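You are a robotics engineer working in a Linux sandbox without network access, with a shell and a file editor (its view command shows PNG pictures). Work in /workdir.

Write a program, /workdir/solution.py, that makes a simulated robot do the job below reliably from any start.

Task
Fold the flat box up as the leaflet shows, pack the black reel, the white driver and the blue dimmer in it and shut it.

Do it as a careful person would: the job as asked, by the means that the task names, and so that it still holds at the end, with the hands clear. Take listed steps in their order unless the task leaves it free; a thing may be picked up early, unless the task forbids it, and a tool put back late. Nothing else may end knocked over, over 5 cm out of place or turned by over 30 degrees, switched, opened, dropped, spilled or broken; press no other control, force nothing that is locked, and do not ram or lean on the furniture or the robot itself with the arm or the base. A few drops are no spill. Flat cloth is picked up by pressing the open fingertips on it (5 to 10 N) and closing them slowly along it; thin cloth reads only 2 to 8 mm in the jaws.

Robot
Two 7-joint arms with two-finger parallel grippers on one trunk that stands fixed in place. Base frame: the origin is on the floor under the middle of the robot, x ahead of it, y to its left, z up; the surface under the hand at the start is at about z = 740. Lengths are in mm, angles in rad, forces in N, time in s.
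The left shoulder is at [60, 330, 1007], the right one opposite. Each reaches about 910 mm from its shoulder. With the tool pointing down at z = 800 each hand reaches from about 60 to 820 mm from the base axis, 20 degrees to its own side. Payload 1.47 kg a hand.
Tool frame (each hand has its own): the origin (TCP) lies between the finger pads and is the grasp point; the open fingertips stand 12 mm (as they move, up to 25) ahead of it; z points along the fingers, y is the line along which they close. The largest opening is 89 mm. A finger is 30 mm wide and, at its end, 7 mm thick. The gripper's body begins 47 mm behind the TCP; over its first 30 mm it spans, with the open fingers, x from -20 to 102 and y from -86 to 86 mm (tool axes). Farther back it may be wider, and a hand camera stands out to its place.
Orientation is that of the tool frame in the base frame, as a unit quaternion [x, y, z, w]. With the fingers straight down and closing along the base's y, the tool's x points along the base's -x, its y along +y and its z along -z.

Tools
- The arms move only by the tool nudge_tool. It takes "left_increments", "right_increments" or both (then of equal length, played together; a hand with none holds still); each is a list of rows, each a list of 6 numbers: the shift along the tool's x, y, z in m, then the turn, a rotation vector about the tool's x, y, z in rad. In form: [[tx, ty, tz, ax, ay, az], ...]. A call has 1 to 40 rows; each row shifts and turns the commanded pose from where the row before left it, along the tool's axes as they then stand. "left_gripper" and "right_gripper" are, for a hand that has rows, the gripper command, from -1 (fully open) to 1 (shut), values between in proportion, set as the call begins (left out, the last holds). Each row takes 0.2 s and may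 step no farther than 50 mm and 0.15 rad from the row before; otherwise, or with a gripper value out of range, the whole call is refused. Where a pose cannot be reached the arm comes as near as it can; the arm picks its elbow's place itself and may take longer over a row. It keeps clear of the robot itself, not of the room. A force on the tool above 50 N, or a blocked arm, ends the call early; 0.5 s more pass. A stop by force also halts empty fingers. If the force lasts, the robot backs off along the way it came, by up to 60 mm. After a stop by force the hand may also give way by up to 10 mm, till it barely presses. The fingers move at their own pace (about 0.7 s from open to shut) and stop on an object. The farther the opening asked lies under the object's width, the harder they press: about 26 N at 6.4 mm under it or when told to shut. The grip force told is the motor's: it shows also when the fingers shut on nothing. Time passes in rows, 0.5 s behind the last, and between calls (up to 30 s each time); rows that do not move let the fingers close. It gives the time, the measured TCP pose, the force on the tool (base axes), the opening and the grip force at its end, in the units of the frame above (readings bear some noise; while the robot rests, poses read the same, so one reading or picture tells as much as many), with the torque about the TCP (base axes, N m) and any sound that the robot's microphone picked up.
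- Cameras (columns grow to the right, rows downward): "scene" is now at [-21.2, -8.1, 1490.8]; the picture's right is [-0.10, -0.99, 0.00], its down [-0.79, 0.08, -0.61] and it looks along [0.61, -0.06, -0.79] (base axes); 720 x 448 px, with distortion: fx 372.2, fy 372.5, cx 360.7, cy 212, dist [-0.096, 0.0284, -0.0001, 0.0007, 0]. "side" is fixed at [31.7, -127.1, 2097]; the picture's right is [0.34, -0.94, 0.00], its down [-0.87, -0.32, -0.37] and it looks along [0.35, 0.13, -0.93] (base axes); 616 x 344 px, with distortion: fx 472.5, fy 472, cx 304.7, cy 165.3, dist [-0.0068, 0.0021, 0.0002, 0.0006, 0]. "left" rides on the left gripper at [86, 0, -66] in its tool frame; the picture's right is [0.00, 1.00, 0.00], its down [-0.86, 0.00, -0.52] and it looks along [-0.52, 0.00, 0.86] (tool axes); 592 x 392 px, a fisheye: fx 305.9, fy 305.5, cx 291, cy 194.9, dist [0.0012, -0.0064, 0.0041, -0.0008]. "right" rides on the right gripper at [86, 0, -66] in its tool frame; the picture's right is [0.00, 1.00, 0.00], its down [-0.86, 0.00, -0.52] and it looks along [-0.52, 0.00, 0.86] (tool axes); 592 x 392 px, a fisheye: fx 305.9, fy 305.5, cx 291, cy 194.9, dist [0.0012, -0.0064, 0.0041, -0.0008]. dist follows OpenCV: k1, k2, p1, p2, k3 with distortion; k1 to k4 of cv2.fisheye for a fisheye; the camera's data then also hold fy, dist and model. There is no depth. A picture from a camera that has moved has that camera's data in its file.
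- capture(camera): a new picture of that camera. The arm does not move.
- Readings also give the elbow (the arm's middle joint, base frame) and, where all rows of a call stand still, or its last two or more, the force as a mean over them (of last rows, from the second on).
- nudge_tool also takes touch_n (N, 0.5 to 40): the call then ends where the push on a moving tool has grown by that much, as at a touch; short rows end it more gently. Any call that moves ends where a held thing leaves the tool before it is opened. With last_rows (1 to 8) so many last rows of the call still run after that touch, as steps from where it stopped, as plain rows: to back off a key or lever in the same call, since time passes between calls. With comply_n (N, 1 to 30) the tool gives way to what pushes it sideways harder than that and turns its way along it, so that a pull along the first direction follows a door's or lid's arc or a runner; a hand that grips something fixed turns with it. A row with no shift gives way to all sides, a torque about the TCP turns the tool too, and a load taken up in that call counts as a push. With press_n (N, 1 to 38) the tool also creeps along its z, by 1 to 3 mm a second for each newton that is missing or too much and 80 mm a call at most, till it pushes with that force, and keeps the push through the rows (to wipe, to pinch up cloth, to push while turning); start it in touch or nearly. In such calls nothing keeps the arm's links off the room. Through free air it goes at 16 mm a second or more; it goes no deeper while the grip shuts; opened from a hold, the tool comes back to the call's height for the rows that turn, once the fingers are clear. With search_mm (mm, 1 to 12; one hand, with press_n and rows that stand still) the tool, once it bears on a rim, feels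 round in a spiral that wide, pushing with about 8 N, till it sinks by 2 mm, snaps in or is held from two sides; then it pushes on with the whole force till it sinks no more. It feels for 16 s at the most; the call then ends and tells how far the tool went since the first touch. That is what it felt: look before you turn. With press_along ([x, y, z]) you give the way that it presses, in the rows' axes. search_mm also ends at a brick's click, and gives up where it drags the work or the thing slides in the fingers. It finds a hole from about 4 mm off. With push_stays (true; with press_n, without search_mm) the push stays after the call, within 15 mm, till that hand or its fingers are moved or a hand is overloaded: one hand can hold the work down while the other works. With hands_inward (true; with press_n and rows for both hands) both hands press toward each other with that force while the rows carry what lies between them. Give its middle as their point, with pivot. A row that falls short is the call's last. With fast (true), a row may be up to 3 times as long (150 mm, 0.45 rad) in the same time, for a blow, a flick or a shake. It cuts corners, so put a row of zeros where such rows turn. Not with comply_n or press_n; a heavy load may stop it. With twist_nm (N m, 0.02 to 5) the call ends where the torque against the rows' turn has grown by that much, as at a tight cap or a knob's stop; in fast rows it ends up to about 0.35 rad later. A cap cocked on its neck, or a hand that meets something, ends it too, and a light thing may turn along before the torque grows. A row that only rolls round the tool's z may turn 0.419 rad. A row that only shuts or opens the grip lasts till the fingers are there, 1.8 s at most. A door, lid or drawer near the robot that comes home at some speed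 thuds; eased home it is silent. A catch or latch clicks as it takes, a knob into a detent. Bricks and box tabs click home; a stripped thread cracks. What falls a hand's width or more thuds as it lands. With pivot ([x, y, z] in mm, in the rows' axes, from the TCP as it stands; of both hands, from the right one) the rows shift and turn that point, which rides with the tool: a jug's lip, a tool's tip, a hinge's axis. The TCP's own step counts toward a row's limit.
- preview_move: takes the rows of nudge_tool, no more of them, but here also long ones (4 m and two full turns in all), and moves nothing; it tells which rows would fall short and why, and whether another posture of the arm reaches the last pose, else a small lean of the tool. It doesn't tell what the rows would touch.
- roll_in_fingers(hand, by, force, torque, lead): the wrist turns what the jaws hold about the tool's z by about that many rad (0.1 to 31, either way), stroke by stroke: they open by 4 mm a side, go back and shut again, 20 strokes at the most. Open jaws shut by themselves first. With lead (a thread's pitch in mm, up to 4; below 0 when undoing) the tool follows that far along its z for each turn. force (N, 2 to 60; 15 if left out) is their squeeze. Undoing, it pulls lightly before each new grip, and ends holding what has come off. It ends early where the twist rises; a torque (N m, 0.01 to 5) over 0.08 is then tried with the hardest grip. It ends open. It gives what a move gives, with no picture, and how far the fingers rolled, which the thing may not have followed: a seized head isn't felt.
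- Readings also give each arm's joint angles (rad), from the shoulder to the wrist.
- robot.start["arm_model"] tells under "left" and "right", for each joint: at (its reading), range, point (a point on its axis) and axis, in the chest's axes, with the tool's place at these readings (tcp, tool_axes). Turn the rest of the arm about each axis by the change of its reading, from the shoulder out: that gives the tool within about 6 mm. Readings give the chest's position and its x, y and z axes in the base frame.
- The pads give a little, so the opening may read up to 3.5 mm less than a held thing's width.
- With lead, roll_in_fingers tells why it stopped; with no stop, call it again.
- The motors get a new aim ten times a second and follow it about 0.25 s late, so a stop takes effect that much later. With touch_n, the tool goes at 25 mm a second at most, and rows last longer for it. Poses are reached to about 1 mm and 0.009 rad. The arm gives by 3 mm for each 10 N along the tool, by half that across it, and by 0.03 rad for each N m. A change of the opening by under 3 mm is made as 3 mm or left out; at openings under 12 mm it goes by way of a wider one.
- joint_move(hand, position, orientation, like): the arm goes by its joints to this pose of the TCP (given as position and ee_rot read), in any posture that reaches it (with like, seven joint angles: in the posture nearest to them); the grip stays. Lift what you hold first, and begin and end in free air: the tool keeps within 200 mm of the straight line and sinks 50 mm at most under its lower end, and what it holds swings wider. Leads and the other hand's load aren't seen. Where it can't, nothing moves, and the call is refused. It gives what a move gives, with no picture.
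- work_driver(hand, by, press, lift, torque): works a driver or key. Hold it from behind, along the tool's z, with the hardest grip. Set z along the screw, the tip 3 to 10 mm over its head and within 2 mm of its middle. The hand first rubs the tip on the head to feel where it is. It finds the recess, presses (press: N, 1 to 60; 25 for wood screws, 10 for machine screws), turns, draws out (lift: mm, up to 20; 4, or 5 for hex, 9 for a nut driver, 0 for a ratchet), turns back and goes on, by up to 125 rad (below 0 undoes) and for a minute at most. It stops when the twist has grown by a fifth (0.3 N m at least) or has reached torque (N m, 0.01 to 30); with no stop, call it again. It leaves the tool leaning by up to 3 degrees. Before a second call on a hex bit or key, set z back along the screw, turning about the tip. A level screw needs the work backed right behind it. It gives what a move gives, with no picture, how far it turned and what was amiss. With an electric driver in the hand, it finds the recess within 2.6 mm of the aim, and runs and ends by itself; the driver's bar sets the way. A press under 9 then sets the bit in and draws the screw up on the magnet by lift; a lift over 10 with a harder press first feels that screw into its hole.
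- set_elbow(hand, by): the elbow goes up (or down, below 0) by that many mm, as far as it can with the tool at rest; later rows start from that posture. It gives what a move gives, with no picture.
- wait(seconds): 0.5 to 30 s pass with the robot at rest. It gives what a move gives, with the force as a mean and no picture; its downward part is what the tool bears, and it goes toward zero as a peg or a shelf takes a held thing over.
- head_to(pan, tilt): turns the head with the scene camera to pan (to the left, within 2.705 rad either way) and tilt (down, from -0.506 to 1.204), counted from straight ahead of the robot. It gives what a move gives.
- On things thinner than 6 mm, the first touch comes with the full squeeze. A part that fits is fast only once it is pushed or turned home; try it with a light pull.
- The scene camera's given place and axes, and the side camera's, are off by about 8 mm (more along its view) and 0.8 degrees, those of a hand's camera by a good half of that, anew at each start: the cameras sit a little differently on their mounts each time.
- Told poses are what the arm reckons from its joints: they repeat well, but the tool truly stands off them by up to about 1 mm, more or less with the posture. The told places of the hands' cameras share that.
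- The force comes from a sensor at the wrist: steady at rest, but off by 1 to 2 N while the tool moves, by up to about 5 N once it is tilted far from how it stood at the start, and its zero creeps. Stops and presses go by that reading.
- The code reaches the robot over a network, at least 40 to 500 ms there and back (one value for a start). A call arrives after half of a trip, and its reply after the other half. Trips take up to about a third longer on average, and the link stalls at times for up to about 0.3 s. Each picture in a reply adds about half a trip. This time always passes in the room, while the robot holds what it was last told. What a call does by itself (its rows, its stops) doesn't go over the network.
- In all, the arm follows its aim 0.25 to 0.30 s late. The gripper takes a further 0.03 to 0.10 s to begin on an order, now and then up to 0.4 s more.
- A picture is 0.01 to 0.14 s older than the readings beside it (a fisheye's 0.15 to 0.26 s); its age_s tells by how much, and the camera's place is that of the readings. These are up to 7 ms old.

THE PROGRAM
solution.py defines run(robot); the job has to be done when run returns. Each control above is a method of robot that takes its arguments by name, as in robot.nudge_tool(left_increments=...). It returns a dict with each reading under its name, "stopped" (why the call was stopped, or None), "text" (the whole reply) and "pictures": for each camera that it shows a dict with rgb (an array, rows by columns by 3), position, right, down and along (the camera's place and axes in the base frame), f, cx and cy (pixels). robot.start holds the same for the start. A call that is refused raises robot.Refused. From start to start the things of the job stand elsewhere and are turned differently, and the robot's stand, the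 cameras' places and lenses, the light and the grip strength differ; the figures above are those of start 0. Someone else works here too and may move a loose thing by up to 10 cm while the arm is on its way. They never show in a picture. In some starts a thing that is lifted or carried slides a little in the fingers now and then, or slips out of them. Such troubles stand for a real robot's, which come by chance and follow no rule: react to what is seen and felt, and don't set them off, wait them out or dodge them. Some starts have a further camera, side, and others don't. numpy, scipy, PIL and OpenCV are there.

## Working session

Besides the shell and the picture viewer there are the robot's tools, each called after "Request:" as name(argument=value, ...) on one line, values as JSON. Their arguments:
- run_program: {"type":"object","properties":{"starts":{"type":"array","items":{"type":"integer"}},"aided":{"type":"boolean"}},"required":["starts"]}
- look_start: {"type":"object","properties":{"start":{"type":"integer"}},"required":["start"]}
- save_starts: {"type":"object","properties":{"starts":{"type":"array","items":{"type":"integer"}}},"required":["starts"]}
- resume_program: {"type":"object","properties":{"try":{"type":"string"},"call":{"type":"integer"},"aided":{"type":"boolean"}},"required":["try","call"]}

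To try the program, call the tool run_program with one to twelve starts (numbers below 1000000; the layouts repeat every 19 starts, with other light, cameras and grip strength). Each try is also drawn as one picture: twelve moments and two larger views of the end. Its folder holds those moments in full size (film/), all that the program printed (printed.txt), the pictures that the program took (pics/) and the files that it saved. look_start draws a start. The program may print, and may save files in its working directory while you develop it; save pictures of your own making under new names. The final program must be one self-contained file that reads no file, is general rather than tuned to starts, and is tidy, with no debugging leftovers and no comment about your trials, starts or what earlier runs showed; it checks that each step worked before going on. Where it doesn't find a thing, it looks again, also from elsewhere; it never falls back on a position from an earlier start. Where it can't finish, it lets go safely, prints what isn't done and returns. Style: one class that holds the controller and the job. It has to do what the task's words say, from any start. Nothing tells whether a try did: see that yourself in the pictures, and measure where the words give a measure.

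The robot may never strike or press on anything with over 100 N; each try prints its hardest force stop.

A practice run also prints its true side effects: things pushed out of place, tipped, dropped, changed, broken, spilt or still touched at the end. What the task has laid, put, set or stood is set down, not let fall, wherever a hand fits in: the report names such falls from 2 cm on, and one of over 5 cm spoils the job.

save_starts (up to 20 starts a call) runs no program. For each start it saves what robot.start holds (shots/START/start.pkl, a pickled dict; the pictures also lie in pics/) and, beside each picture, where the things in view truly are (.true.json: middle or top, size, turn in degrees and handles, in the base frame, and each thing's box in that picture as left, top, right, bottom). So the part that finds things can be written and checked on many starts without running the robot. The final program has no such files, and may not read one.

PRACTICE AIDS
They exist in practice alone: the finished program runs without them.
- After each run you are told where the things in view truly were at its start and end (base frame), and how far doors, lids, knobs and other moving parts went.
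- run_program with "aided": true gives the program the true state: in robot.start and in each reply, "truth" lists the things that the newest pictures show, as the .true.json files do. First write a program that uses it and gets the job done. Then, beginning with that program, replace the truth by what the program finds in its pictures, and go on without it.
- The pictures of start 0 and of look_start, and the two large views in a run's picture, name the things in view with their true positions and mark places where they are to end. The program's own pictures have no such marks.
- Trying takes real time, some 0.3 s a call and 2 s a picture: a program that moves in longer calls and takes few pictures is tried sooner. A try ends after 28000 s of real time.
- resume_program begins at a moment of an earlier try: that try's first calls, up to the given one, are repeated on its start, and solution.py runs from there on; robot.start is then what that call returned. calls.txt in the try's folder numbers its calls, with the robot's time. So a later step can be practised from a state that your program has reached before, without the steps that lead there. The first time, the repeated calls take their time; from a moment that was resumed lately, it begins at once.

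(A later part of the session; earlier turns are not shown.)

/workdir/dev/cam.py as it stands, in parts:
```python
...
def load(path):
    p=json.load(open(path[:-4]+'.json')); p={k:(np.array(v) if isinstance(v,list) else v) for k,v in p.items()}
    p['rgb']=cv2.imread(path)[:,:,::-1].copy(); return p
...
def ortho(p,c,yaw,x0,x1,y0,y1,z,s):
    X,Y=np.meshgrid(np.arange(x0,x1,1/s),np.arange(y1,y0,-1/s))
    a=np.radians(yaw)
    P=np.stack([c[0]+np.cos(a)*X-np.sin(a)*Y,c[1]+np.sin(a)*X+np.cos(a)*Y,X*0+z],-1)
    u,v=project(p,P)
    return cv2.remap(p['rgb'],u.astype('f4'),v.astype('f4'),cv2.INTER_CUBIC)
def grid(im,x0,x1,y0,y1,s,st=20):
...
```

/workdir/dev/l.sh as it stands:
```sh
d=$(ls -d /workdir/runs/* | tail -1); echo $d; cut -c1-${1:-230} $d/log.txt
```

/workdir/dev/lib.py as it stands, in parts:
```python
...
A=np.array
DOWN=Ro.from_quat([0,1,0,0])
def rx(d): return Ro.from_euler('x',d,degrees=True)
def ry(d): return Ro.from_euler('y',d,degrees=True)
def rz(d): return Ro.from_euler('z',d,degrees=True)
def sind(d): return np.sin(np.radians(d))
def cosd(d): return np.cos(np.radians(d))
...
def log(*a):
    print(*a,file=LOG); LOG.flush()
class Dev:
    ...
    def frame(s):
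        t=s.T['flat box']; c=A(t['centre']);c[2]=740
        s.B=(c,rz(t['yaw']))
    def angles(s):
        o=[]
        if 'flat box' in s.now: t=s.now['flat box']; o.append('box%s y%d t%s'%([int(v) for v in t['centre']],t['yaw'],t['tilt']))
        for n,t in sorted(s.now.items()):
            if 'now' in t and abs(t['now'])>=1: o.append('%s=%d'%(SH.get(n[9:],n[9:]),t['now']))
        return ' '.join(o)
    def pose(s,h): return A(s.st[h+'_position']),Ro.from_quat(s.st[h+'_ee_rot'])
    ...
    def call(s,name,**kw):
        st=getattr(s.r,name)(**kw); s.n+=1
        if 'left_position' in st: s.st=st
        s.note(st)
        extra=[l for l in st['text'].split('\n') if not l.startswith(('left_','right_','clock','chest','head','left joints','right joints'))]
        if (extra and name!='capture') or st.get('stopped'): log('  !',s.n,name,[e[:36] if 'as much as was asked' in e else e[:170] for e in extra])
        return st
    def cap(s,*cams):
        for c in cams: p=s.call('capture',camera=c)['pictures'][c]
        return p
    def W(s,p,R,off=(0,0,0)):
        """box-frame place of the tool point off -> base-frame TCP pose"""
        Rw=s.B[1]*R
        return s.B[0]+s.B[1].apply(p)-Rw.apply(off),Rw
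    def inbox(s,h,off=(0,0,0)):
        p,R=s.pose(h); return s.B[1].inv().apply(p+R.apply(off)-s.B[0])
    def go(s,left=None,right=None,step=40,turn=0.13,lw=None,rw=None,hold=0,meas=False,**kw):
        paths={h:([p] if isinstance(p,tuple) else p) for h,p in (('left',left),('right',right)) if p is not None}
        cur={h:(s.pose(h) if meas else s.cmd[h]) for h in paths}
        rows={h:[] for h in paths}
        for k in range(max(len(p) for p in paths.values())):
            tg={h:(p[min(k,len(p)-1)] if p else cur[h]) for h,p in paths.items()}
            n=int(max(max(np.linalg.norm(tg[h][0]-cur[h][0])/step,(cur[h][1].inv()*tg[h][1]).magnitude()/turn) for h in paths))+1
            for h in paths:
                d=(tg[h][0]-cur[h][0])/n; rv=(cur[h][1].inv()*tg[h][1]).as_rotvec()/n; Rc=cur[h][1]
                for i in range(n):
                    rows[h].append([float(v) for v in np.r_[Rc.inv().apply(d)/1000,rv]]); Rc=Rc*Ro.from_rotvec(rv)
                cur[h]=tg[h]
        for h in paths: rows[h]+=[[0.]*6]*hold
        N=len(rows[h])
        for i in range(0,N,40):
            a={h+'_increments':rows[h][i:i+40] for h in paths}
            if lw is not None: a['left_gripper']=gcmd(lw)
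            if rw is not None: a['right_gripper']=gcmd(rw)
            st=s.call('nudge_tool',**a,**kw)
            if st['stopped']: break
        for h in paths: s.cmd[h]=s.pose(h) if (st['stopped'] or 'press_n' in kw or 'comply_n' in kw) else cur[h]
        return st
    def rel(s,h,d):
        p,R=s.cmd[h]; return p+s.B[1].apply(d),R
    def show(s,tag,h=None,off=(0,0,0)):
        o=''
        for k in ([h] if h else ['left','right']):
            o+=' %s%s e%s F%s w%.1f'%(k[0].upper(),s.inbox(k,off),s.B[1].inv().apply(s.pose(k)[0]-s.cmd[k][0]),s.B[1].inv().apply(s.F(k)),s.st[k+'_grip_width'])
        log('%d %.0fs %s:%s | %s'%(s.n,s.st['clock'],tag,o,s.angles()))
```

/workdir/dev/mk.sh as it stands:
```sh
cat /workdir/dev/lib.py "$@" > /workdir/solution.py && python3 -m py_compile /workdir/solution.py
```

```bash
cd /workdir && cat > dev/e2.py <<'E'
def run(robot):
    d=Dev(robot); d.frame(); d.show('start')
    d.go(left=[d.W([30,100,200],rz(90)*DOWN),d.W([30,0,150],rz(180)*DOWN)],right=d.W([-150,-150,150],DOWN),lw=89,rw=0)
    RH=rx(0)*ry(20)*rz(180)*DOWN
    d.go(left=d.W([15,0,10],RH,[15,0,12.3]))
    d.go(left=d.rel('left',[-6,0,-20]),step=3,hold=2); d.show('hold','left',[15,0,12.3])
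    def trial(R,E,w,N,top,y=0):
        d.frame()
        d.go(right=[d.W([-139,y,30],R,E)],rw=w,hold=2)
        d.go(right=[d.W([-139,y,-0.7],R,E)],step=10,hold=2); d.show('down','right',E)
        for a in [0,3,6,10,15,20,30,45,60,75,90,105,120]:
            if a>top: break
            ft=min(a*0.4,3.); n=N*(1 if a<45 else 0.7)
            f=n*A([cosd(a),-sind(a)])+ft*A([sind(a),cosd(a)])
            p=A([-81.5,1.5])+48*A([-cosd(a),sind(a)])-1.5*A([sind(a),cosd(a)])+f*[0.65,0.34]
            if a==0: p[1]=-0.7
            d.go(right=d.W([p[0],y,p[1]],R,E),step=2,hold=2)
            F=-d.B[1].inv().apply(d.F('right'))
            d.show('a%d ft %.1f fr %.1f'%(a,F[0]*sind(a)+F[2]*cosd(a),F[0]*cosd(a)-F[2]*sind(a)),'right',E)
            if np.linalg.norm(F)<0.7: break
        d.go(right=[d.rel('right',[-15*cosd(a),0,15*sind(a)]),d.rel('right',[-55,0,15])],step=5,hold=2); d.show('off','right',E)
        d.call('wait',seconds=10); d.cap('right'); d.show('wait','right',E)
    trial(DOWN,[-15.5,0,24.6],0,13,90)
    E=[-15.5,0,24.6]
    for x,z in ((-83,35),(-73,35),(-63,35),(-53,30),(-45,22),(-42,13),(-42,7)):
        d.go(right=[d.W([-135,0,70],DOWN,E),d.W([-135,0,30],DOWN,E),d.W([-83,0,35],DOWN,E),d.W([x,0,z],DOWN,E)],step=8,hold=2); d.show('push','right',E)
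        d.go(right=[d.W([x-20,0,70],DOWN,E)],step=8,hold=2); d.show('off','right',E)
    for k in range(3):
        d.call('wait',seconds=30); d.go(right=[],hold=1); d.show('wait','right',E)
    d.cap('scene')
E
sh dev/mk.sh dev/e2.py
```

```text
(no output)
```

Request:
run_program(starts=[7], aided=true)

```text
start 7: the program ran to its end; ended at 193 s after 34 calls; force stops 0; side effects: kit box is still touched; picture: runs/006_start7/film.png
truly, at the start (base frame, mm): flat box middle [457.0, 28.0, 741.0], turned 5.0 degrees; black reel middle [365.0, -288.0, 748.0], turned -18.0 degrees; flat box inside top [457.0, 30.0, 743.0], turned 5.0 degrees; white driver middle [465.0, -347.0, 749.0], turned 151.0 degrees; blue dimmer middle [636.0, -242.0, 749.0], turned -98.0 degrees; flat box back wall middle [448.0, 139.0, 741.0], turned to -0.0 degrees (shut 90.0, open 0.0); flat box right back ear middle [553.0, 148.0, 741.0], turned to 0.0 degrees (shut 90.0, open 0.0); flat box right side middle [563.0, 38.0, 741.0], turned to 0.0 degrees (shut 90.0, open 0.0); flat box left back ear middle [342.0, 130.0, 741.0], turned to 0.0 degrees (shut 90.0, open 0.0); flat box left side middle [351.0, 19.0, 741.0], turned to 0.0 degrees (shut 90.0, open 0.0); flat box lid middle [438.0, 245.0, 741.0], turned to 0.0 degrees (shut 90.0, open 0.0); flat box front wall middle [467.0, -82.0, 741.0], turned to -0.0 degrees (shut 90.0, open 0.0); flat box right lid wing middle [534.0, 256.0, 741.0], turned to 0.0 degrees (shut 90.0, open 0.0); flat box left lid wing middle [343.0, 240.0, 741.0], turned to 0.0 degrees (shut 90.0, open 0.0); flat box wall top middle [469.0, -110.0, 741.0], turned to -0.0 degrees (shut 90.0, open 0.0); flat box right front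 ear middle [572.0, -75.0, 741.0], turned to -0.0 degrees (shut 90.0, open 0.0)
truly, at the end (base frame, mm): flat box middle [460.0, 26.0, 741.0], turned 5.0 degrees; black reel middle [365.0, -288.0, 748.0], turned -18.0 degrees; flat box inside top [460.0, 28.0, 743.0], turned 5.0 degrees; white driver middle [465.0, -347.0, 749.0], turned 151.0 degrees; blue dimmer middle [636.0, -242.0, 749.0], turned -98.0 degrees; flat box left side middle [355.0, 17.0, 742.0], turned to 0.2 degrees (shut 90.0, open 0.0); flat box right side middle [566.0, 36.0, 742.0], turned to 0.0 degrees (shut 90.0, open 0.0); flat box front wall middle [470.0, -84.0, 741.0], turned to -0.0 degrees (shut 90.0, open 0.0); flat box back wall middle [450.0, 137.0, 741.0], turned to 0.0 degrees (shut 90.0, open 0.0); flat box wall top middle [473.0, -112.0, 741.0], turned to -0.0 degrees (shut 90.0, open 0.0); flat box left back ear middle [345.0, 127.0, 742.0], turned to 0.0 degrees (shut 90.0, open 0.0); flat box left front ear middle [365.0, -95.0, 742.0], turned to 0.0 degrees (shut 90.0, open 0.0); flat box right back ear middle [556.0, 146.0, 742.0], turned to 0.0 degrees (shut 90.0, open 0.0); flat box right front ear middle [576.0, -76.0, 742.0], turned to 0.0 degrees (shut 90.0, open 0.0); flat box inner wall middle [475.0, -140.0, 741.0], turned to 0.0 degrees (shut 90.0, open 0.0); flat box lid middle [441.0, 243.0, 741.0], turned to -0.0 degrees (shut 90.0, open 0.0)
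truly, parts that move: flat box back wall turns from 90 (shut) to 0 (open) degrees: -0 at the start, -0 to -0 on the way, 0 at the end; flat box right back ear turns from 90 (shut) to 0 (open) degrees: 0 at the start, 0 to 0 on the way, 0 at the end; flat box right side turns from 90 (shut) to 0 (open) degrees: 0 at the start, 0 to 0 on the way, 0 at the end; flat box left back ear turns from 90 (shut) to 0 (open) degrees: 0 at the start, 0 to 0 on the way, 0 at the end; flat box left side turns from 90 (shut) to 0 (open) degrees: 0 at the start, 0 to 6.6 on the way, 0.2 at the end; flat box lid turns from 90 (shut) to 0 (open) degrees: 0 at the start, 0 to 0 on the way, -0 at the end; flat box front wall turns from 90 (shut) to 0 (open) degrees: -0 at the start, -0 to -0 on the way, -0 at the end; flat box right lid wing turns from 90 (shut) to 0 (open) degrees: 0 at the start, 0 to 0 on the way, 0 at the end
```

```bash
sh /workdir/dev/l.sh
```

```text
/workdir/runs/006_start7
0 0s start: L[  3.1  58.5 307.4] e[0. 0. 0.] F[0. 0. 0.] w88.9 R[-104.4 -286.8  342.3] e[0. 0. 0.] F[0. 0. 0.] w88.9 | box[457, 28, 741] y5 t0
3 10s hold: L[12.5 -0.9  2. ] e[ 3.3 -0.9 11.9] F[-3.7  6.  22.7] w89.2 | box[457, 28, 741] y5 t0
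5 14s down: R[-139.4    0.1   -0.5] e[-0.4  0.1  0.2] F[0.7 0.6 2.1] w0.0 | box[457, 28, 741] y5 t0
6 17s a0 ft -8.5 fr 12.5: R[-127.9   -0.3   -0.4] e[-6.5 -0.2  0.5] F[-12.5  -1.9   8.5] w0.0 | box[459, 28, 741] y5 t0
7 18s a3 ft 0.9 fr 8.2: R[-126.9   -0.5   -0.1] e[-5.5 -0.4 -2.6] F[-8.2  0.4 -0.5] w0.0 | box[460, 28, 741] y5 t0
8 20s a6 ft 1.8 fr 7.6: R[-126.5   -0.7    2.3] e[-5.4 -0.7 -2.9] F[-7.8  0.6 -1. ] w0.0 | box[460, 28, 741] y5 t0 LS=3
9 22s a10 ft 2.2 fr 6.4: R[-126.2   -0.7    5.2] e[-5.5 -0.7 -3.2] F[-6.7  0.8 -1.1] w0.0 | box[461, 28, 741] y5 t0 LS=6
10 23s a15 ft -0.1 fr 0.0: R[-120.6   -0.3   11.9] e[-1.  -0.2 -0.4] F[0.  0.  0.1] w0.0 | box[461, 27, 741] y5 t0
11 27s off: R[-175.1    0.5   26.5] e[-0.5  0.5 -0.8] F[ 0.2 -0.1 -0.1] w0.0 | box[461, 27, 741] y5 t0
13 38s wait: R[-175.1    0.5   26.5] e[-0.5  0.5 -0.8] F[ 0.2 -0.1 -0.2] w0.0 | box[461, 27, 741] y5 t0
14 44s push: R[-84.3   0.3  33.9] e[-1.3  0.3 -1.1] F[-0.5 -0.3  0.1] w0.0 | box[461, 27, 741] y5 t0
15 46s off: R[-103.6    0.3   68.7] e[-0.5  0.3 -1.3] F[-0.3 -0.2  0.3] w0.0 | box[461, 27, 741] y5 t0
16 51s push: R[-74.5  -0.1  33.4] e[-1.4 -0.1 -1.6] F[-0.2  0.1  0. ] w0.0 | box[461, 27, 741] y5 t0
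17 53s off: R[-94.   -0.3  67.8] e[-0.9 -0.3 -2.2] F[ 0.2  0.2 -0.2] w0.0 | box[461, 27, 741] y5 t0
18 59s push: R[-63.7   0.1  32.8] e[-0.7  0.1 -2.2] F[-0.3  0.2 -0.7] w0.0 | box[461, 27, 741] y5 t0
19 61s off: R[-83.6  -0.1  67.5] e[-0.6 -0.2 -2.5] F[ 0.1  0.3 -0.6] w0.0 | box[461, 27, 741] y5 t0
20 67s push: R[-53.4  -0.3  27.2] e[-0.4 -0.3 -2.8] F[-0.4  0.2 -0.3] w0.0 | box[460, 27, 741] y5 t0
21 69s off: R[-73.7   0.1  66.6] e[-0.6  0.1 -3.4] F[ 0.1  0.1 -0.2] w0.0 | box[460, 27, 741] y5 t0
  ! 22 nudge_tool ['right hand out of reach, approached as far as the arm can: row 27 (row 27: the arm would meet the other arm; short by 7.0 mm and 0.0 rad)']
22 76s push: R[-53.6   0.5  22.2] e[-8.7  0.4  0.1] F[-2.7 -0.4  1.9] w0.0 | box[460, 27, 741] y5 t0
23 78s off: R[-74.1  -0.6  69.4] e[-9.1 -0.6 -0.6] F[ 0.2 -0.2 -0.3] w0.0 | box[460, 27, 741] y5 t0
24 85s push: R[-54.5   1.   15.2] e[-12.9   0.9   1.9] F[-4.1 -0.3  3.7] w0.0 | box[460, 27, 741] y5 t0
25 88s off: R[-73.6  -0.3  70.4] e[-11.6  -0.2   0.4] F[ 0.1  0.3 -0.5] w0.0 | box[460, 27, 741] y5 t0
26 95s push: R[-54.7   1.3   9.4] e[-13.3   1.3   2. ] F[-6.8 -0.8  5.4] w0.0 | box[460, 27, 741] y5 t0
27 98s off: R[-73.3  -0.2  70.2] e[-11.3  -0.2   0.2] F[ 0.   0.1 -0.6] w0.0 | box[460, 27, 741] y5 t0
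29 129s wait: R[-73.3  -0.2  70.2] e[-11.3  -0.2   0.2] F[ 0.1  0.2 -0.4] w0.0 | box[460, 27, 741] y5 t0
31 161s wait: R[-73.3  -0.2  70.2] e[-11.3  -0.2   0.2] F[ 0.   0.3 -0.6] w0.0 | box[460, 27, 741] y5 t0
33 193s wait: R[-73.3  -0.2  70.2] e[-11.3  -0.2   0.2] F[-0.1  0.3 -0.5] w0.0 | box[460, 26, 741] y5 t0
```

```bash
cd /workdir
python3 -c "
import sys; sys.path.insert(0,'dev')
from cam import *
ims=[]
for i in range(19):
    a=ortho(load(f'shots/{i}/pics/000_scene.png'),(0,0),-90,-650,450,50,900,740,0.33)
    a=grid(a,-650,450,50,900,0.33,100); cv2.putText(a,str(i),(320,40),0,0.8,(255,0,0),2); ims.append(a)
ims.append(ims[0]*0)
cv2.imwrite('dev/a.png',np.vstack([np.hstack(ims[i:i+4]) for i in range(0,20,4)])[:,:,::-1])
"
```

```text
(no output)
```

View /workdir/dev/a.png

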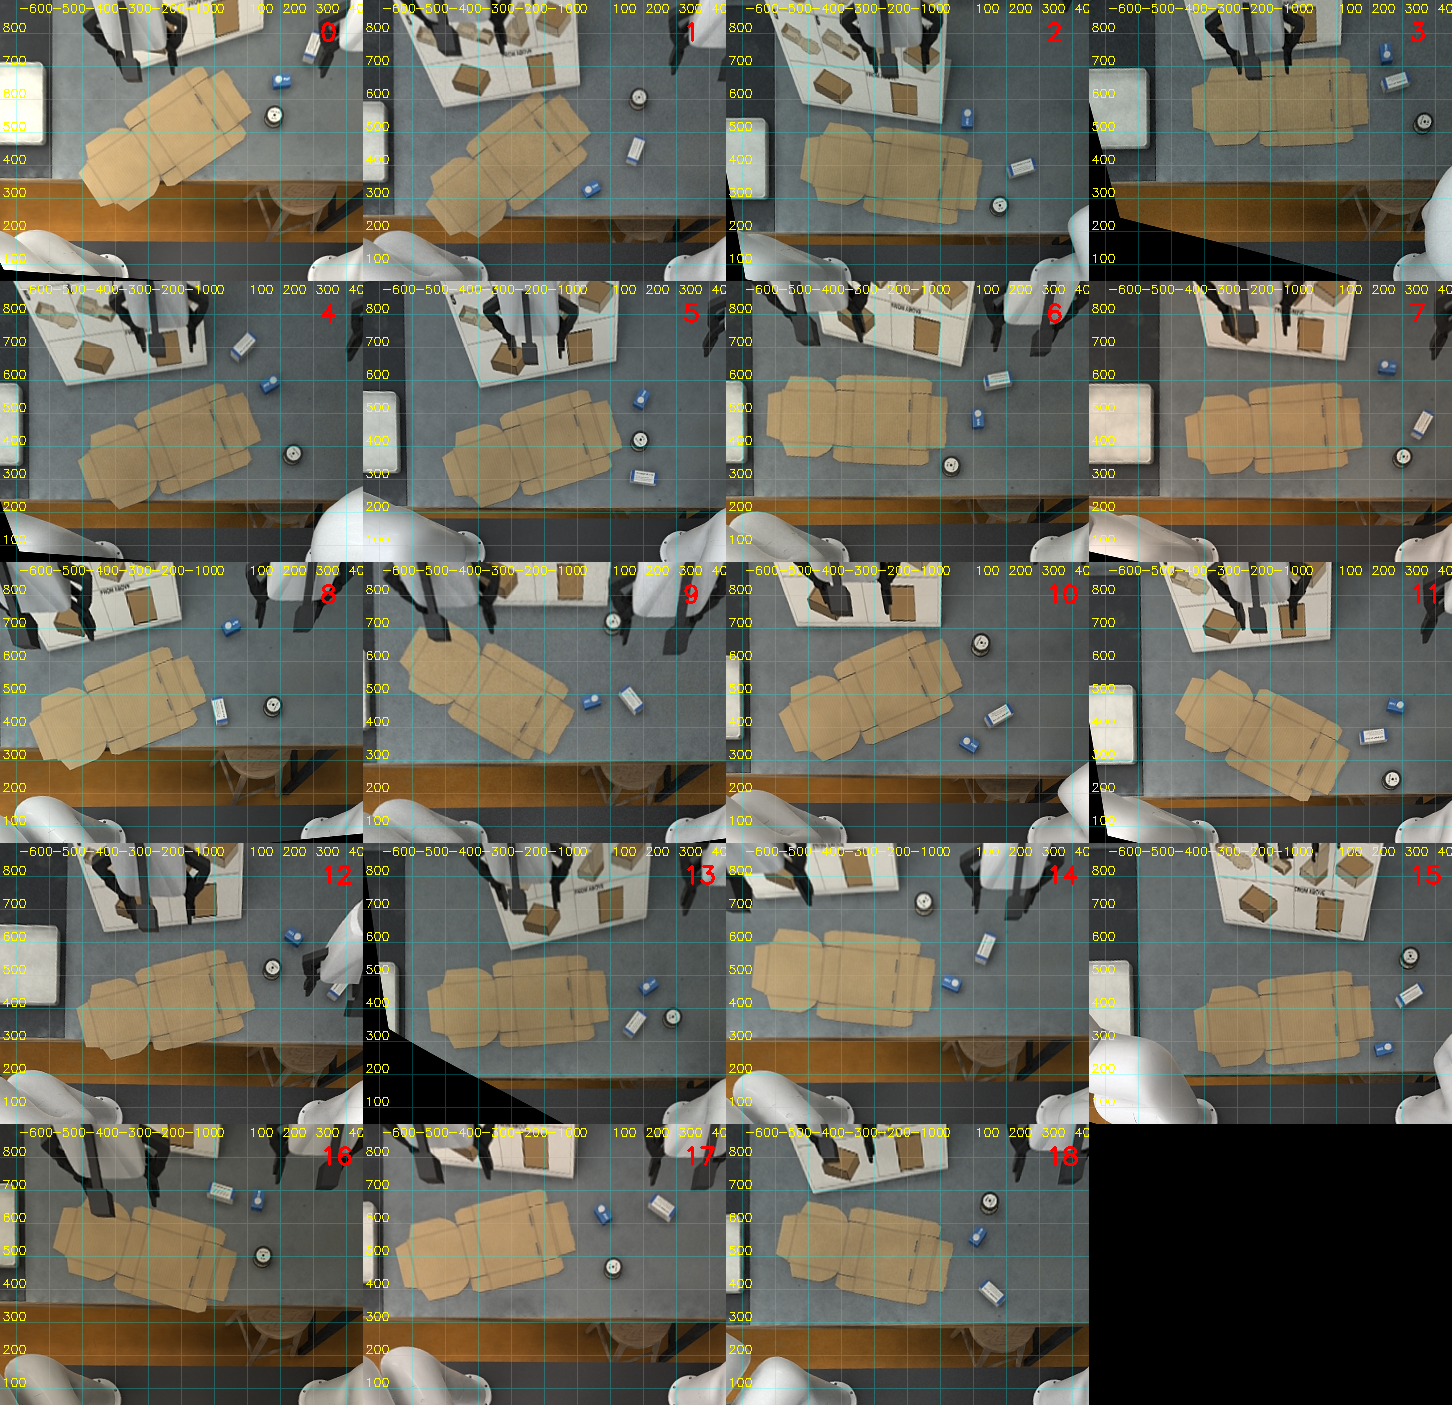

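```bash
cd /workdir
cat > dev/e2.py <<'E'
def run(robot):
    d=Dev(robot); d.frame(); d.show('start')
    d.go(left=d.W([0,250,250],DOWN),right=d.W([0,-250,200],DOWN),lw=89,rw=0)
    T=[0,0,24.6]
    def probe(tag,R,w=0,T=T):
        d.go(right=d.W([60,-245,22],R,T),rw=w,hold=2)
        d.go(right=d.rel('right',[0,0,-30]),step=2,touch_n=2)
        p,Rm=d.pose('right'); n=Rm.inv().apply([0,0,-1])
        log(tag,'n',np.round(n*1000),'h %.2f'%(p[2]-740))
    for a in (0,10,20,35,50,65): probe('x%d'%a,rx(a)*rz(-90)*DOWN)
    d.go(right=d.rel('right',[0,0,60]))
    for a in (0,5,10,20,30,40,50): probe('y%d'%a,rx(a)*DOWN)
    d.go(right=d.rel('right',[0,0,200]))
    RL=rx(-60)*rz(-90)*DOWN
    RL=rx(-75)*rz(0)*DOWN
    d.go(left=d.W([0,60,250],RL))
    for w in (89,0):
      for z in (-60,-150):
        d.go(right=d.W([60,-50,200],rz(z)*DOWN),rw=w,hold=4); d.cap('left')
    d.go(right=d.W([100,-130,120],rz(-150)*DOWN),hold=2); d.cap('left')
    d.go(right=d.W([100,-130,120],rz(-60)*DOWN),hold=2); d.cap('left')
E
sh dev/mk.sh dev/e2.py
```

```text
(no output)
```

Request:
run_program(starts=[7], aided=true)

```text
start 7: the program ran to its end; ended at 97 s after 42 calls; force stops 0; side effects: none; picture: runs/007_start7/film.png
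truly, at the start (base frame, mm): flat box middle [457.0, 28.0, 741.0], turned 5.0 degrees; black reel middle [365.0, -288.0, 748.0], turned -18.0 degrees; flat box inside top [457.0, 30.0, 743.0], turned 5.0 degrees; white driver middle [465.0, -347.0, 749.0], turned 151.0 degrees; blue dimmer middle [636.0, -242.0, 749.0], turned -98.0 degrees; flat box back wall middle [448.0, 139.0, 741.0], turned to -0.0 degrees (shut 90.0, open 0.0); flat box right back ear middle [553.0, 148.0, 741.0], turned to 0.0 degrees (shut 90.0, open 0.0); flat box right side middle [563.0, 38.0, 741.0], turned to 0.0 degrees (shut 90.0, open 0.0); flat box left back ear middle [342.0, 130.0, 741.0], turned to 0.0 degrees (shut 90.0, open 0.0); flat box left side middle [351.0, 19.0, 741.0], turned to 0.0 degrees (shut 90.0, open 0.0); flat box lid middle [438.0, 245.0, 741.0], turned to 0.0 degrees (shut 90.0, open 0.0); flat box front wall middle [467.0, -82.0, 741.0], turned to -0.0 degrees (shut 90.0, open 0.0); flat box right lid wing middle [534.0, 256.0, 741.0], turned to 0.0 degrees (shut 90.0, open 0.0); flat box left lid wing middle [343.0, 240.0, 741.0], turned to 0.0 degrees (shut 90.0, open 0.0); flat box wall top middle [469.0, -110.0, 741.0], turned to -0.0 degrees (shut 90.0, open 0.0); flat box right front ear middle [572.0, -75.0, 741.0], turned to -0.0 degrees (shut 90.0, open 0.0)
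truly, at the end (base frame, mm): flat box middle [457.0, 28.0, 741.0], turned 5.0 degrees; black reel middle [365.0, -288.0, 748.0], turned -18.0 degrees; flat box inside top [457.0, 30.0, 743.0], turned 5.0 degrees; white driver middle [465.0, -347.0, 749.0], turned 151.0 degrees; blue dimmer middle [636.0, -242.0, 749.0], turned -98.0 degrees; flat box right front ear middle [572.0, -75.0, 741.0], turned to -0.0 degrees (shut 90.0, open 0.0); flat box wall top middle [469.0, -110.0, 741.0], turned to -0.0 degrees (shut 90.0, open 0.0); flat box front wall middle [467.0, -82.0, 741.0], turned to -0.0 degrees (shut 90.0, open 0.0); flat box inner wall middle [471.0, -138.0, 741.0], turned to 0.0 degrees (shut 90.0, open 0.0); flat box right side middle [563.0, 38.0, 741.0], turned to 0.0 degrees (shut 90.0, open 0.0); flat box left front ear middle [361.0, -93.0, 741.0], turned to -0.0 degrees (shut 90.0, open 0.0); flat box back wall middle [448.0, 139.0, 741.0], turned to -0.0 degrees (shut 90.0, open 0.0); flat box right back ear middle [553.0, 148.0, 741.0], turned to 0.0 degrees (shut 90.0, open 0.0); flat box left side middle [351.0, 19.0, 741.0], turned to 0.0 degrees (shut 90.0, open 0.0); box leaflet middle [780.0, 84.0, 873.0], turned -96.0 degrees; flat box left back ear middle [342.0, 130.0, 741.0], turned to 0.0 degrees (shut 90.0, open 0.0)
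truly, parts that move: flat box back wall turns from 90 (shut) to 0 (open) degrees: -0 at the start, -0 to -0 on the way, -0 at the end; flat box right back ear turns from 90 (shut) to 0 (open) degrees: 0 at the start, 0 to 0 on the way, 0 at the end; flat box right side turns from 90 (shut) to 0 (open) degrees: 0 at the start, 0 to 0 on the way, 0 at the end; flat box left back ear turns from 90 (shut) to 0 (open) degrees: 0 at the start, 0 to 0 on the way, 0 at the end; flat box left side turns from 90 (shut) to 0 (open) degrees: 0 at the start, 0 to 0 on the way, 0 at the end; flat box lid turns from 90 (shut) to 0 (open) degrees: 0 at the start, 0 to 0 on the way, 0 at the end; flat box front wall turns from 90 (shut) to 0 (open) degrees: -0 at the start, -0 to -0 on the way, -0 at the end; flat box right lid wing turns from 90 (shut) to 0 (open) degrees: 0 at the start, 0 to 0 on the way, 0 at the end
```

```bash
cd /workdir; sh dev/l.sh | grep -v "stopped in row"; cat > dev/m.py <<'E'
import sys,glob,cv2,numpy as np,os
# montage: m.py [run-prefix|-] glob cols scale
run=sorted(glob.glob('/workdir/runs/'+(sys.argv[1] if sys.argv[1]!='-' else '')+'*'))[-1]
fs=[f for f in sorted(glob.glob(run+'/pics/'+sys.argv[2]+'.png')) if not os.path.basename(f).startswith('000')]
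if len(sys.argv)>5: fs=eval('fs['+sys.argv[5]+']') if ':' in sys.argv[5] else [fs[int(i)] for i in sys.argv[5].split(',')]
c=int(sys.argv[3]); s=float(sys.argv[4]); ims=[]
for f in fs:
    im=cv2.imread(f)
    if 'left' in f or 'right' in f: im=im[::-1,::-1]
    im=cv2.resize(im,(int(592*s),int(392*s)),interpolation=cv2.INTER_AREA if s<1 else cv2.INTER_CUBIC)
    im=(255*(im/255.)**0.75).astype('u1')
    cv2.putText(im,os.path.basename(f)[:-4],(5,15),0,0.5,(0,0,255),1); ims.append(im)
while len(ims)%c: ims.append(ims[0]*0)
cv2.imwrite('/workdir/dev/a.png',np.vstack([np.hstack(ims[i:i+c]) for i in range(0,len(ims),c)]))
E
python3 dev/m.py - '*left' 2 1.3
```

```text
/workdir/runs/007_start7
0 0s start: L[  3.1  58.5 307.4] e[0. 0. 0.] F[0. 0. 0.] w88.9 R[-104.4 -286.8  342.3] e[0. 0. 0.] F[0. 0. 0.] w88.9 | box[457, 28, 741] y5 t0
x0 n [   3.    3. 1000.] h 24.00
x10 n [-173.   -0.  985.] h 26.50
x20 n [-345.   -4.  938.] h 27.70
x35 n [-571.    4.  821.] h 28.40
x50 n [-765.   -3.  644.] h 26.90
x65 n [-910.   -0.  416.] h 23.70
y0 n [  -4.    6. 1000.] h 24.20
y5 n [ -0. -88. 996.] h 24.50
y10 n [   0. -174.  985.] h 24.40
y20 n [   1. -343.  939.] h 24.20
y30 n [   4. -497.  868.] h 23.30
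y40 n [  -1. -645.  764.] h 21.70
y50 n [  -2. -764.  645.] h 20.50
```

View /workdir/dev/a.png

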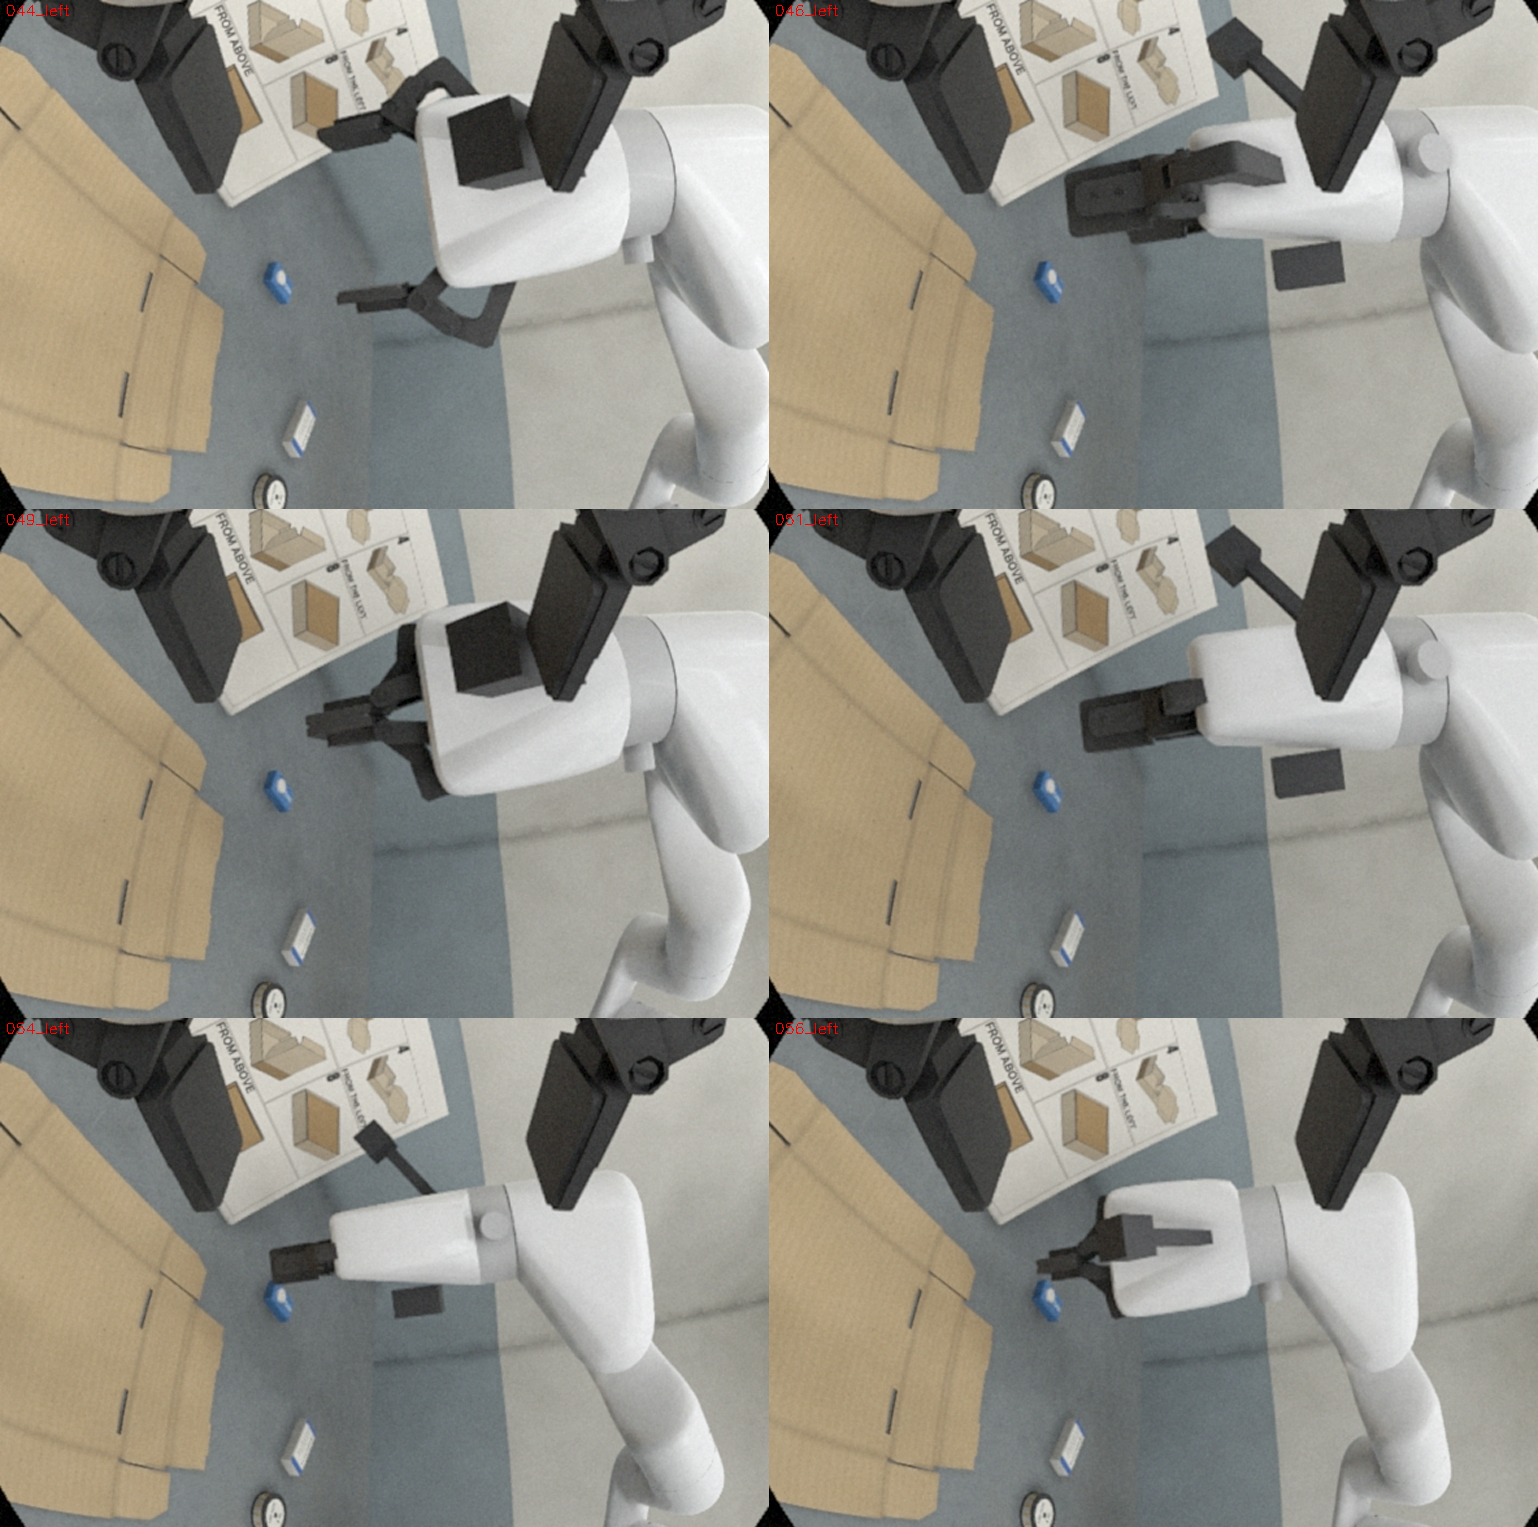

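```bash
cd /workdir
python3 - <<'E'
s=open('/workdir/dev/lib.py').read()
s=s.replace("if (st['stopped'] or 'press_n'","if (st['stopped'] or 'out of reach' in st['text'] or 'press_n'").replace("-29.7","-30.0")
open('/workdir/dev/lib.py','w').write(s)
E
cat > dev/e2.py <<'E'
def run(robot):
    d=Dev(robot); d.frame(); d.show('start')
    d.go(left=[d.W([30,100,200],rz(90)*DOWN),d.W([30,0,150],rz(180)*DOWN)],right=d.W([-150,-150,150],DOWN),lw=89,rw=0)
    RH=rx(0)*ry(25)*rz(180)*DOWN
    d.go(left=d.W([30,0,10],RH,[15,0,12.3]))
    d.go(left=d.rel('left',[-6,0,-22]),step=3,hold=2); d.show('hold','left',[15,0,12.3])
    def trial(R,E,w,N,top,y=0):
        d.frame()
        d.go(right=[d.W([-139,y,30],R,E)],rw=w,hold=2)
        d.go(right=[d.W([-139,y,-0.3],R,E)],step=10,hold=2); d.show('down','right',E)
        dr=8
        for a in [0,0,3,6,9,12,16,20,25,30,37,45,60,75,90,105,120]:
            if a>top: break
            ft=min(a*0.4,3.5)
            f=dr/0.65*A([cosd(a),-sind(a)])+ft*A([sind(a),cosd(a)])
            p=A([-81.5,1.5])+49*A([-cosd(a),sind(a)])-1.5*A([sind(a),cosd(a)])+f*[0.65,0.25]
            if a==0: p[1]=0.3
            d.go(right=d.W([p[0],y,p[1]],R,E),step=1 if a<30 else 2,hold=2)
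            F=-d.B[1].inv().apply(d.F('right'));fr=F[0]*cosd(a)-F[2]*sind(a)
            d.show('a%d ft %.1f fr %.1f'%(a,F[0]*sind(a)+F[2]*cosd(a),fr),'right',E)
            if np.linalg.norm(F)<0.7: break
            dr+=0.7*(N-fr)
        d.go(right=[d.rel('right',[-20*cosd(a),0,15*sind(a)]),d.rel('right',[-55,0,15])],step=5,hold=2); d.show('off','right',E)
        d.call('wait',seconds=10); d.cap('right'); d.show('wait','right',E)
        return a>top
    E=[-15,0,24.3]
    if not trial(DOWN,E,0,13,45): return
    for x,z in ((-93,35),(-83,35),(-73,35),(-63,35),(-53,30),(-45,22),(-42,13)):
        d.go(right=[d.W([-135,0,70],DOWN,E),d.W([-135,0,15],DOWN,E),d.W([-100,0,25],DOWN,E),d.W([min(x,-83),0,35],DOWN,E),d.W([x,0,z],DOWN,E)],step=8,hold=2); d.show('push','right',E)
        d.go(right=[d.W([x-20,0,70],DOWN,E)],step=8,hold=2); d.show('off','right',E)
    for k in range(3):
        d.call('wait',seconds=30); d.go(right=[],hold=1); d.show('wait','right',E)
    d.cap('scene')
E
sh dev/mk.sh dev/e2.py
```

```text
(no output)
```

Request:
run_program(starts=[7], aided=true)

```text
start 7: the program ran to its end; ended at 45 s after 15 calls; force stops 0; side effects: kit box is still touched; picture: runs/008_start7/film.png
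truly, at the start (base frame, mm): flat box middle [457.0, 28.0, 741.0], turned 5.0 degrees; black reel middle [365.0, -288.0, 748.0], turned -18.0 degrees; flat box inside top [457.0, 30.0, 743.0], turned 5.0 degrees; white driver middle [465.0, -347.0, 749.0], turned 151.0 degrees; blue dimmer middle [636.0, -242.0, 749.0], turned -98.0 degrees; flat box back wall middle [448.0, 139.0, 741.0], turned to -0.0 degrees (shut 90.0, open 0.0); flat box right back ear middle [553.0, 148.0, 741.0], turned to 0.0 degrees (shut 90.0, open 0.0); flat box right side middle [563.0, 38.0, 741.0], turned to 0.0 degrees (shut 90.0, open 0.0); flat box left back ear middle [342.0, 130.0, 741.0], turned to 0.0 degrees (shut 90.0, open 0.0); flat box left side middle [351.0, 19.0, 741.0], turned to 0.0 degrees (shut 90.0, open 0.0); flat box lid middle [438.0, 245.0, 741.0], turned to 0.0 degrees (shut 90.0, open 0.0); flat box front wall middle [467.0, -82.0, 741.0], turned to -0.0 degrees (shut 90.0, open 0.0); flat box right lid wing middle [534.0, 256.0, 741.0], turned to 0.0 degrees (shut 90.0, open 0.0); flat box left lid wing middle [343.0, 240.0, 741.0], turned to 0.0 degrees (shut 90.0, open 0.0); flat box wall top middle [469.0, -110.0, 741.0], turned to -0.0 degrees (shut 90.0, open 0.0); flat box right front ear middle [572.0, -75.0, 741.0], turned to -0.0 degrees (shut 90.0, open 0.0)
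truly, at the end (base frame, mm): flat box middle [464.0, 27.0, 741.0], turned 5.0 degrees; black reel middle [365.0, -288.0, 748.0], turned -18.0 degrees; flat box inside top [464.0, 29.0, 743.0], turned 5.0 degrees; white driver middle [465.0, -347.0, 749.0], turned 151.0 degrees; blue dimmer middle [636.0, -242.0, 749.0], turned -98.0 degrees; flat box right side middle [570.0, 37.0, 742.0], turned to 0.0 degrees (shut 90.0, open 0.0); flat box left side middle [358.0, 18.0, 742.0], turned to 0.2 degrees (shut 90.0, open 0.0); flat box front wall middle [474.0, -84.0, 742.0], turned to 0.0 degrees (shut 90.0, open 0.0); flat box back wall middle [454.0, 138.0, 741.0], turned to 0.0 degrees (shut 90.0, open 0.0); flat box wall top middle [476.0, -111.0, 742.0], turned to -0.0 degrees (shut 90.0, open 0.0); flat box right back ear middle [560.0, 147.0, 742.0], turned to 0.0 degrees (shut 90.0, open 0.0); flat box right front ear middle [580.0, -75.0, 742.0], turned to 0.0 degrees (shut 90.0, open 0.0); flat box left back ear middle [349.0, 128.0, 742.0], turned to 0.0 degrees (shut 90.0, open 0.0); flat box left front ear middle [368.0, -94.0, 742.0], turned to 0.0 degrees (shut 90.0, open 0.0); flat box inner wall middle [479.0, -139.0, 742.0], turned to -0.0 degrees (shut 90.0, open 0.0); flat box lid middle [445.0, 244.0, 742.0], turned to -0.0 degrees (shut 90.0, open 0.0)
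truly, parts that move: flat box back wall turns from 90 (shut) to 0 (open) degrees: -0 at the start, -0 to -0 on the way, 0 at the end; flat box right back ear turns from 90 (shut) to 0 (open) degrees: 0 at the start, 0 to 0 on the way, 0 at the end; flat box right side turns from 90 (shut) to 0 (open) degrees: 0 at the start, 0 to 0 on the way, 0 at the end; flat box left back ear turns from 90 (shut) to 0 (open) degrees: 0 at the start, 0 to 0 on the way, 0 at the end; flat box left side turns from 90 (shut) to 0 (open) degrees: 0 at the start, 0 to 7.1 on the way, 0.2 at the end; flat box lid turns from 90 (shut) to 0 (open) degrees: 0 at the start, 0 to 0 on the way, -0 at the end; flat box front wall turns from 90 (shut) to 0 (open) degrees: -0 at the start, -0 to -0 on the way, 0 at the end; flat box right lid wing turns from 90 (shut) to 0 (open) degrees: 0 at the start, 0 to 0 on the way, 0 at the end
```

```bash
sh /workdir/dev/l.sh
```

```text
/workdir/runs/008_start7
0 0s start: L[  3.1  58.5 307.4] e[0. 0. 0.] F[0. 0. 0.] w88.9 R[-104.4 -286.8  342.3] e[0. 0. 0.] F[0. 0. 0.] w88.9 | box[457, 28, 741] y5 t0
3 10s hold: L[27.9 -0.9  2. ] e[ 3.7 -0.9 13.9] F[-4.7  6.5 26.6] w89.2 | box[457, 28, 741] y5 t0
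5 14s down: R[-139.4   -0.3   -0.2] e[-0.4 -0.2  0.1] F[-0.6 -0.6  1.9] w0.0 | box[457, 28, 741] y5 t0
6 19s a0 ft -4.4 fr 10.1: R[-128.3    0.    -0.1] e[-5.5  0.1 -0.2] F[-10.1  -1.9   4.4] w0.0 | box[459, 28, 741] y5 t0
7 21s a0 ft -5.5 fr 12.6: R[-128.     0.    -0.1] e[-7.2  0.  -0.2] F[-12.6  -2.2   5.5] w0.0 | box[460, 28, 741] y5 t0
8 22s a3 ft 0.4 fr 10.6: R[-127.1   -0.2    0.2] e[-6.5 -0.1 -2.3] F[-10.6  -0.8   0.2] w0.0 | box[460, 28, 741] y5 t0
9 24s a6 ft 0.8 fr 11.0: R[-125.5   -0.4    1.7] e[-6.7 -0.3 -3.3] F[-11.   -1.    0.4] w0.0 | box[462, 28, 741] y5 t0 LS=1
10 26s a9 ft 2.6 fr 12.3: R[-124.7   -0.5    4.2] e[-7.7 -0.4 -3.2] F[-12.6  -1.3  -0.6] w0.0 | box[463, 28, 741] y5 t0 LS=4
11 28s a12 ft 3.7 fr 12.2: R[-124.    -0.6    6. ] e[-7.8 -0.5 -3.7] F[-12.7  -0.8  -1.1] w0.0 | box[463, 28, 741] y5 t0 LS=7
12 30s a16 ft -0.1 fr -0.1: R[-114.1   -0.3   11.7] e[ 0.5 -0.4 -1.2] F[ 0.1 -0.1  0.1] w0.0 | box[464, 27, 741] y5 t0
13 34s off: R[-169.8    0.    26.9] e[-0.1 -0.  -1. ] F[-0.2 -0.1  0. ] w0.0 | box[464, 27, 741] y5 t0
15 44s wait: R[-169.8    0.    26.9] e[-0.1 -0.  -1. ] F[-0.2 -0.1 -0.1] w0.0 | box[464, 27, 741] y5 t0
```

```bash
cd /workdir && sed -i "s/o.append('%s=%d'%(SH/o.append('%s=%.4g'%(SH/" dev/lib.py && cat > dev/e2.py <<'E'
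def run(robot):
    d=Dev(robot); d.frame(); d.show('start')
    d.go(left=[d.W([30,100,200],rz(90)*DOWN),d.W([30,0,150],rz(180)*DOWN)],right=d.W([-150,-150,150],DOWN),lw=89,rw=0)
    RH=rx(0)*ry(25)*rz(180)*DOWN
    def trial(Rf,E,w,N,top,y=0,z0=0):
        d.frame()
        d.go(left=d.W([30,0,10],RH,[15,0,12.3]))
        d.go(left=d.rel('left',[-8,0,-23]),step=3,hold=2)
        d.frame()
        R=Rf(0)
        d.go(right=[d.W([-139,y,30],R,E)],rw=w,hold=2)
        d.go(right=[d.W([-139,y,z0-0.3],R,E)],step=10,hold=2); d.show('down','right',E)
        dr=8
        for a in [0,0,4,8,10,11,12,13,14,15,16,18,20,25,30,37,45,60,75,90,105,120]:
            if a>top: break
            ft=min(a*0.4,3.5)
            f=dr/0.65*A([cosd(a),-sind(a)])+ft*A([sind(a),cosd(a)])
            p=A([-81.5,1.5])+49*A([-cosd(a),sind(a)])-(1.5-z0)*A([sind(a),cosd(a)])+f*[0.65,0.25]
            if a==0: p[1]=z0+0.6
            d.go(right=d.W([p[0],y,p[1]],Rf(a),E),step=1 if a<30 else 2,hold=2)
            F=-d.B[1].inv().apply(d.F('right'));fr=F[0]*cosd(a)-F[2]*sind(a)
            if a>8: log('a%d'%a,d.inbox('right',E),F,d.st['right_ft_torque'],d.angles())
            if np.linalg.norm(F)<0.7: break
            dr+=0.5*(N-fr)
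        d.go(right=[d.rel('right',[-20*cosd(a),0,15*sind(a)]),d.rel('right',[-55,0,15])],step=5,hold=2); d.show('off','right',E)
        d.go(left=d.rel('left',[8,0,23]),step=5)
        return a>top
    E=[-15,0,24.3]
    trial(lambda a:DOWN,E,0,11,20)
    trial(lambda a:ry(a)*DOWN,E,0,11,20)
    trial(lambda a:rz(-40)*DOWN,[-15,4.8,24.3],0,11,20)
    trial(lambda a:ry(a+20)*DOWN,E,0,11,20)
E
sh dev/mk.sh dev/e2.py
```

```text
(no output)
```

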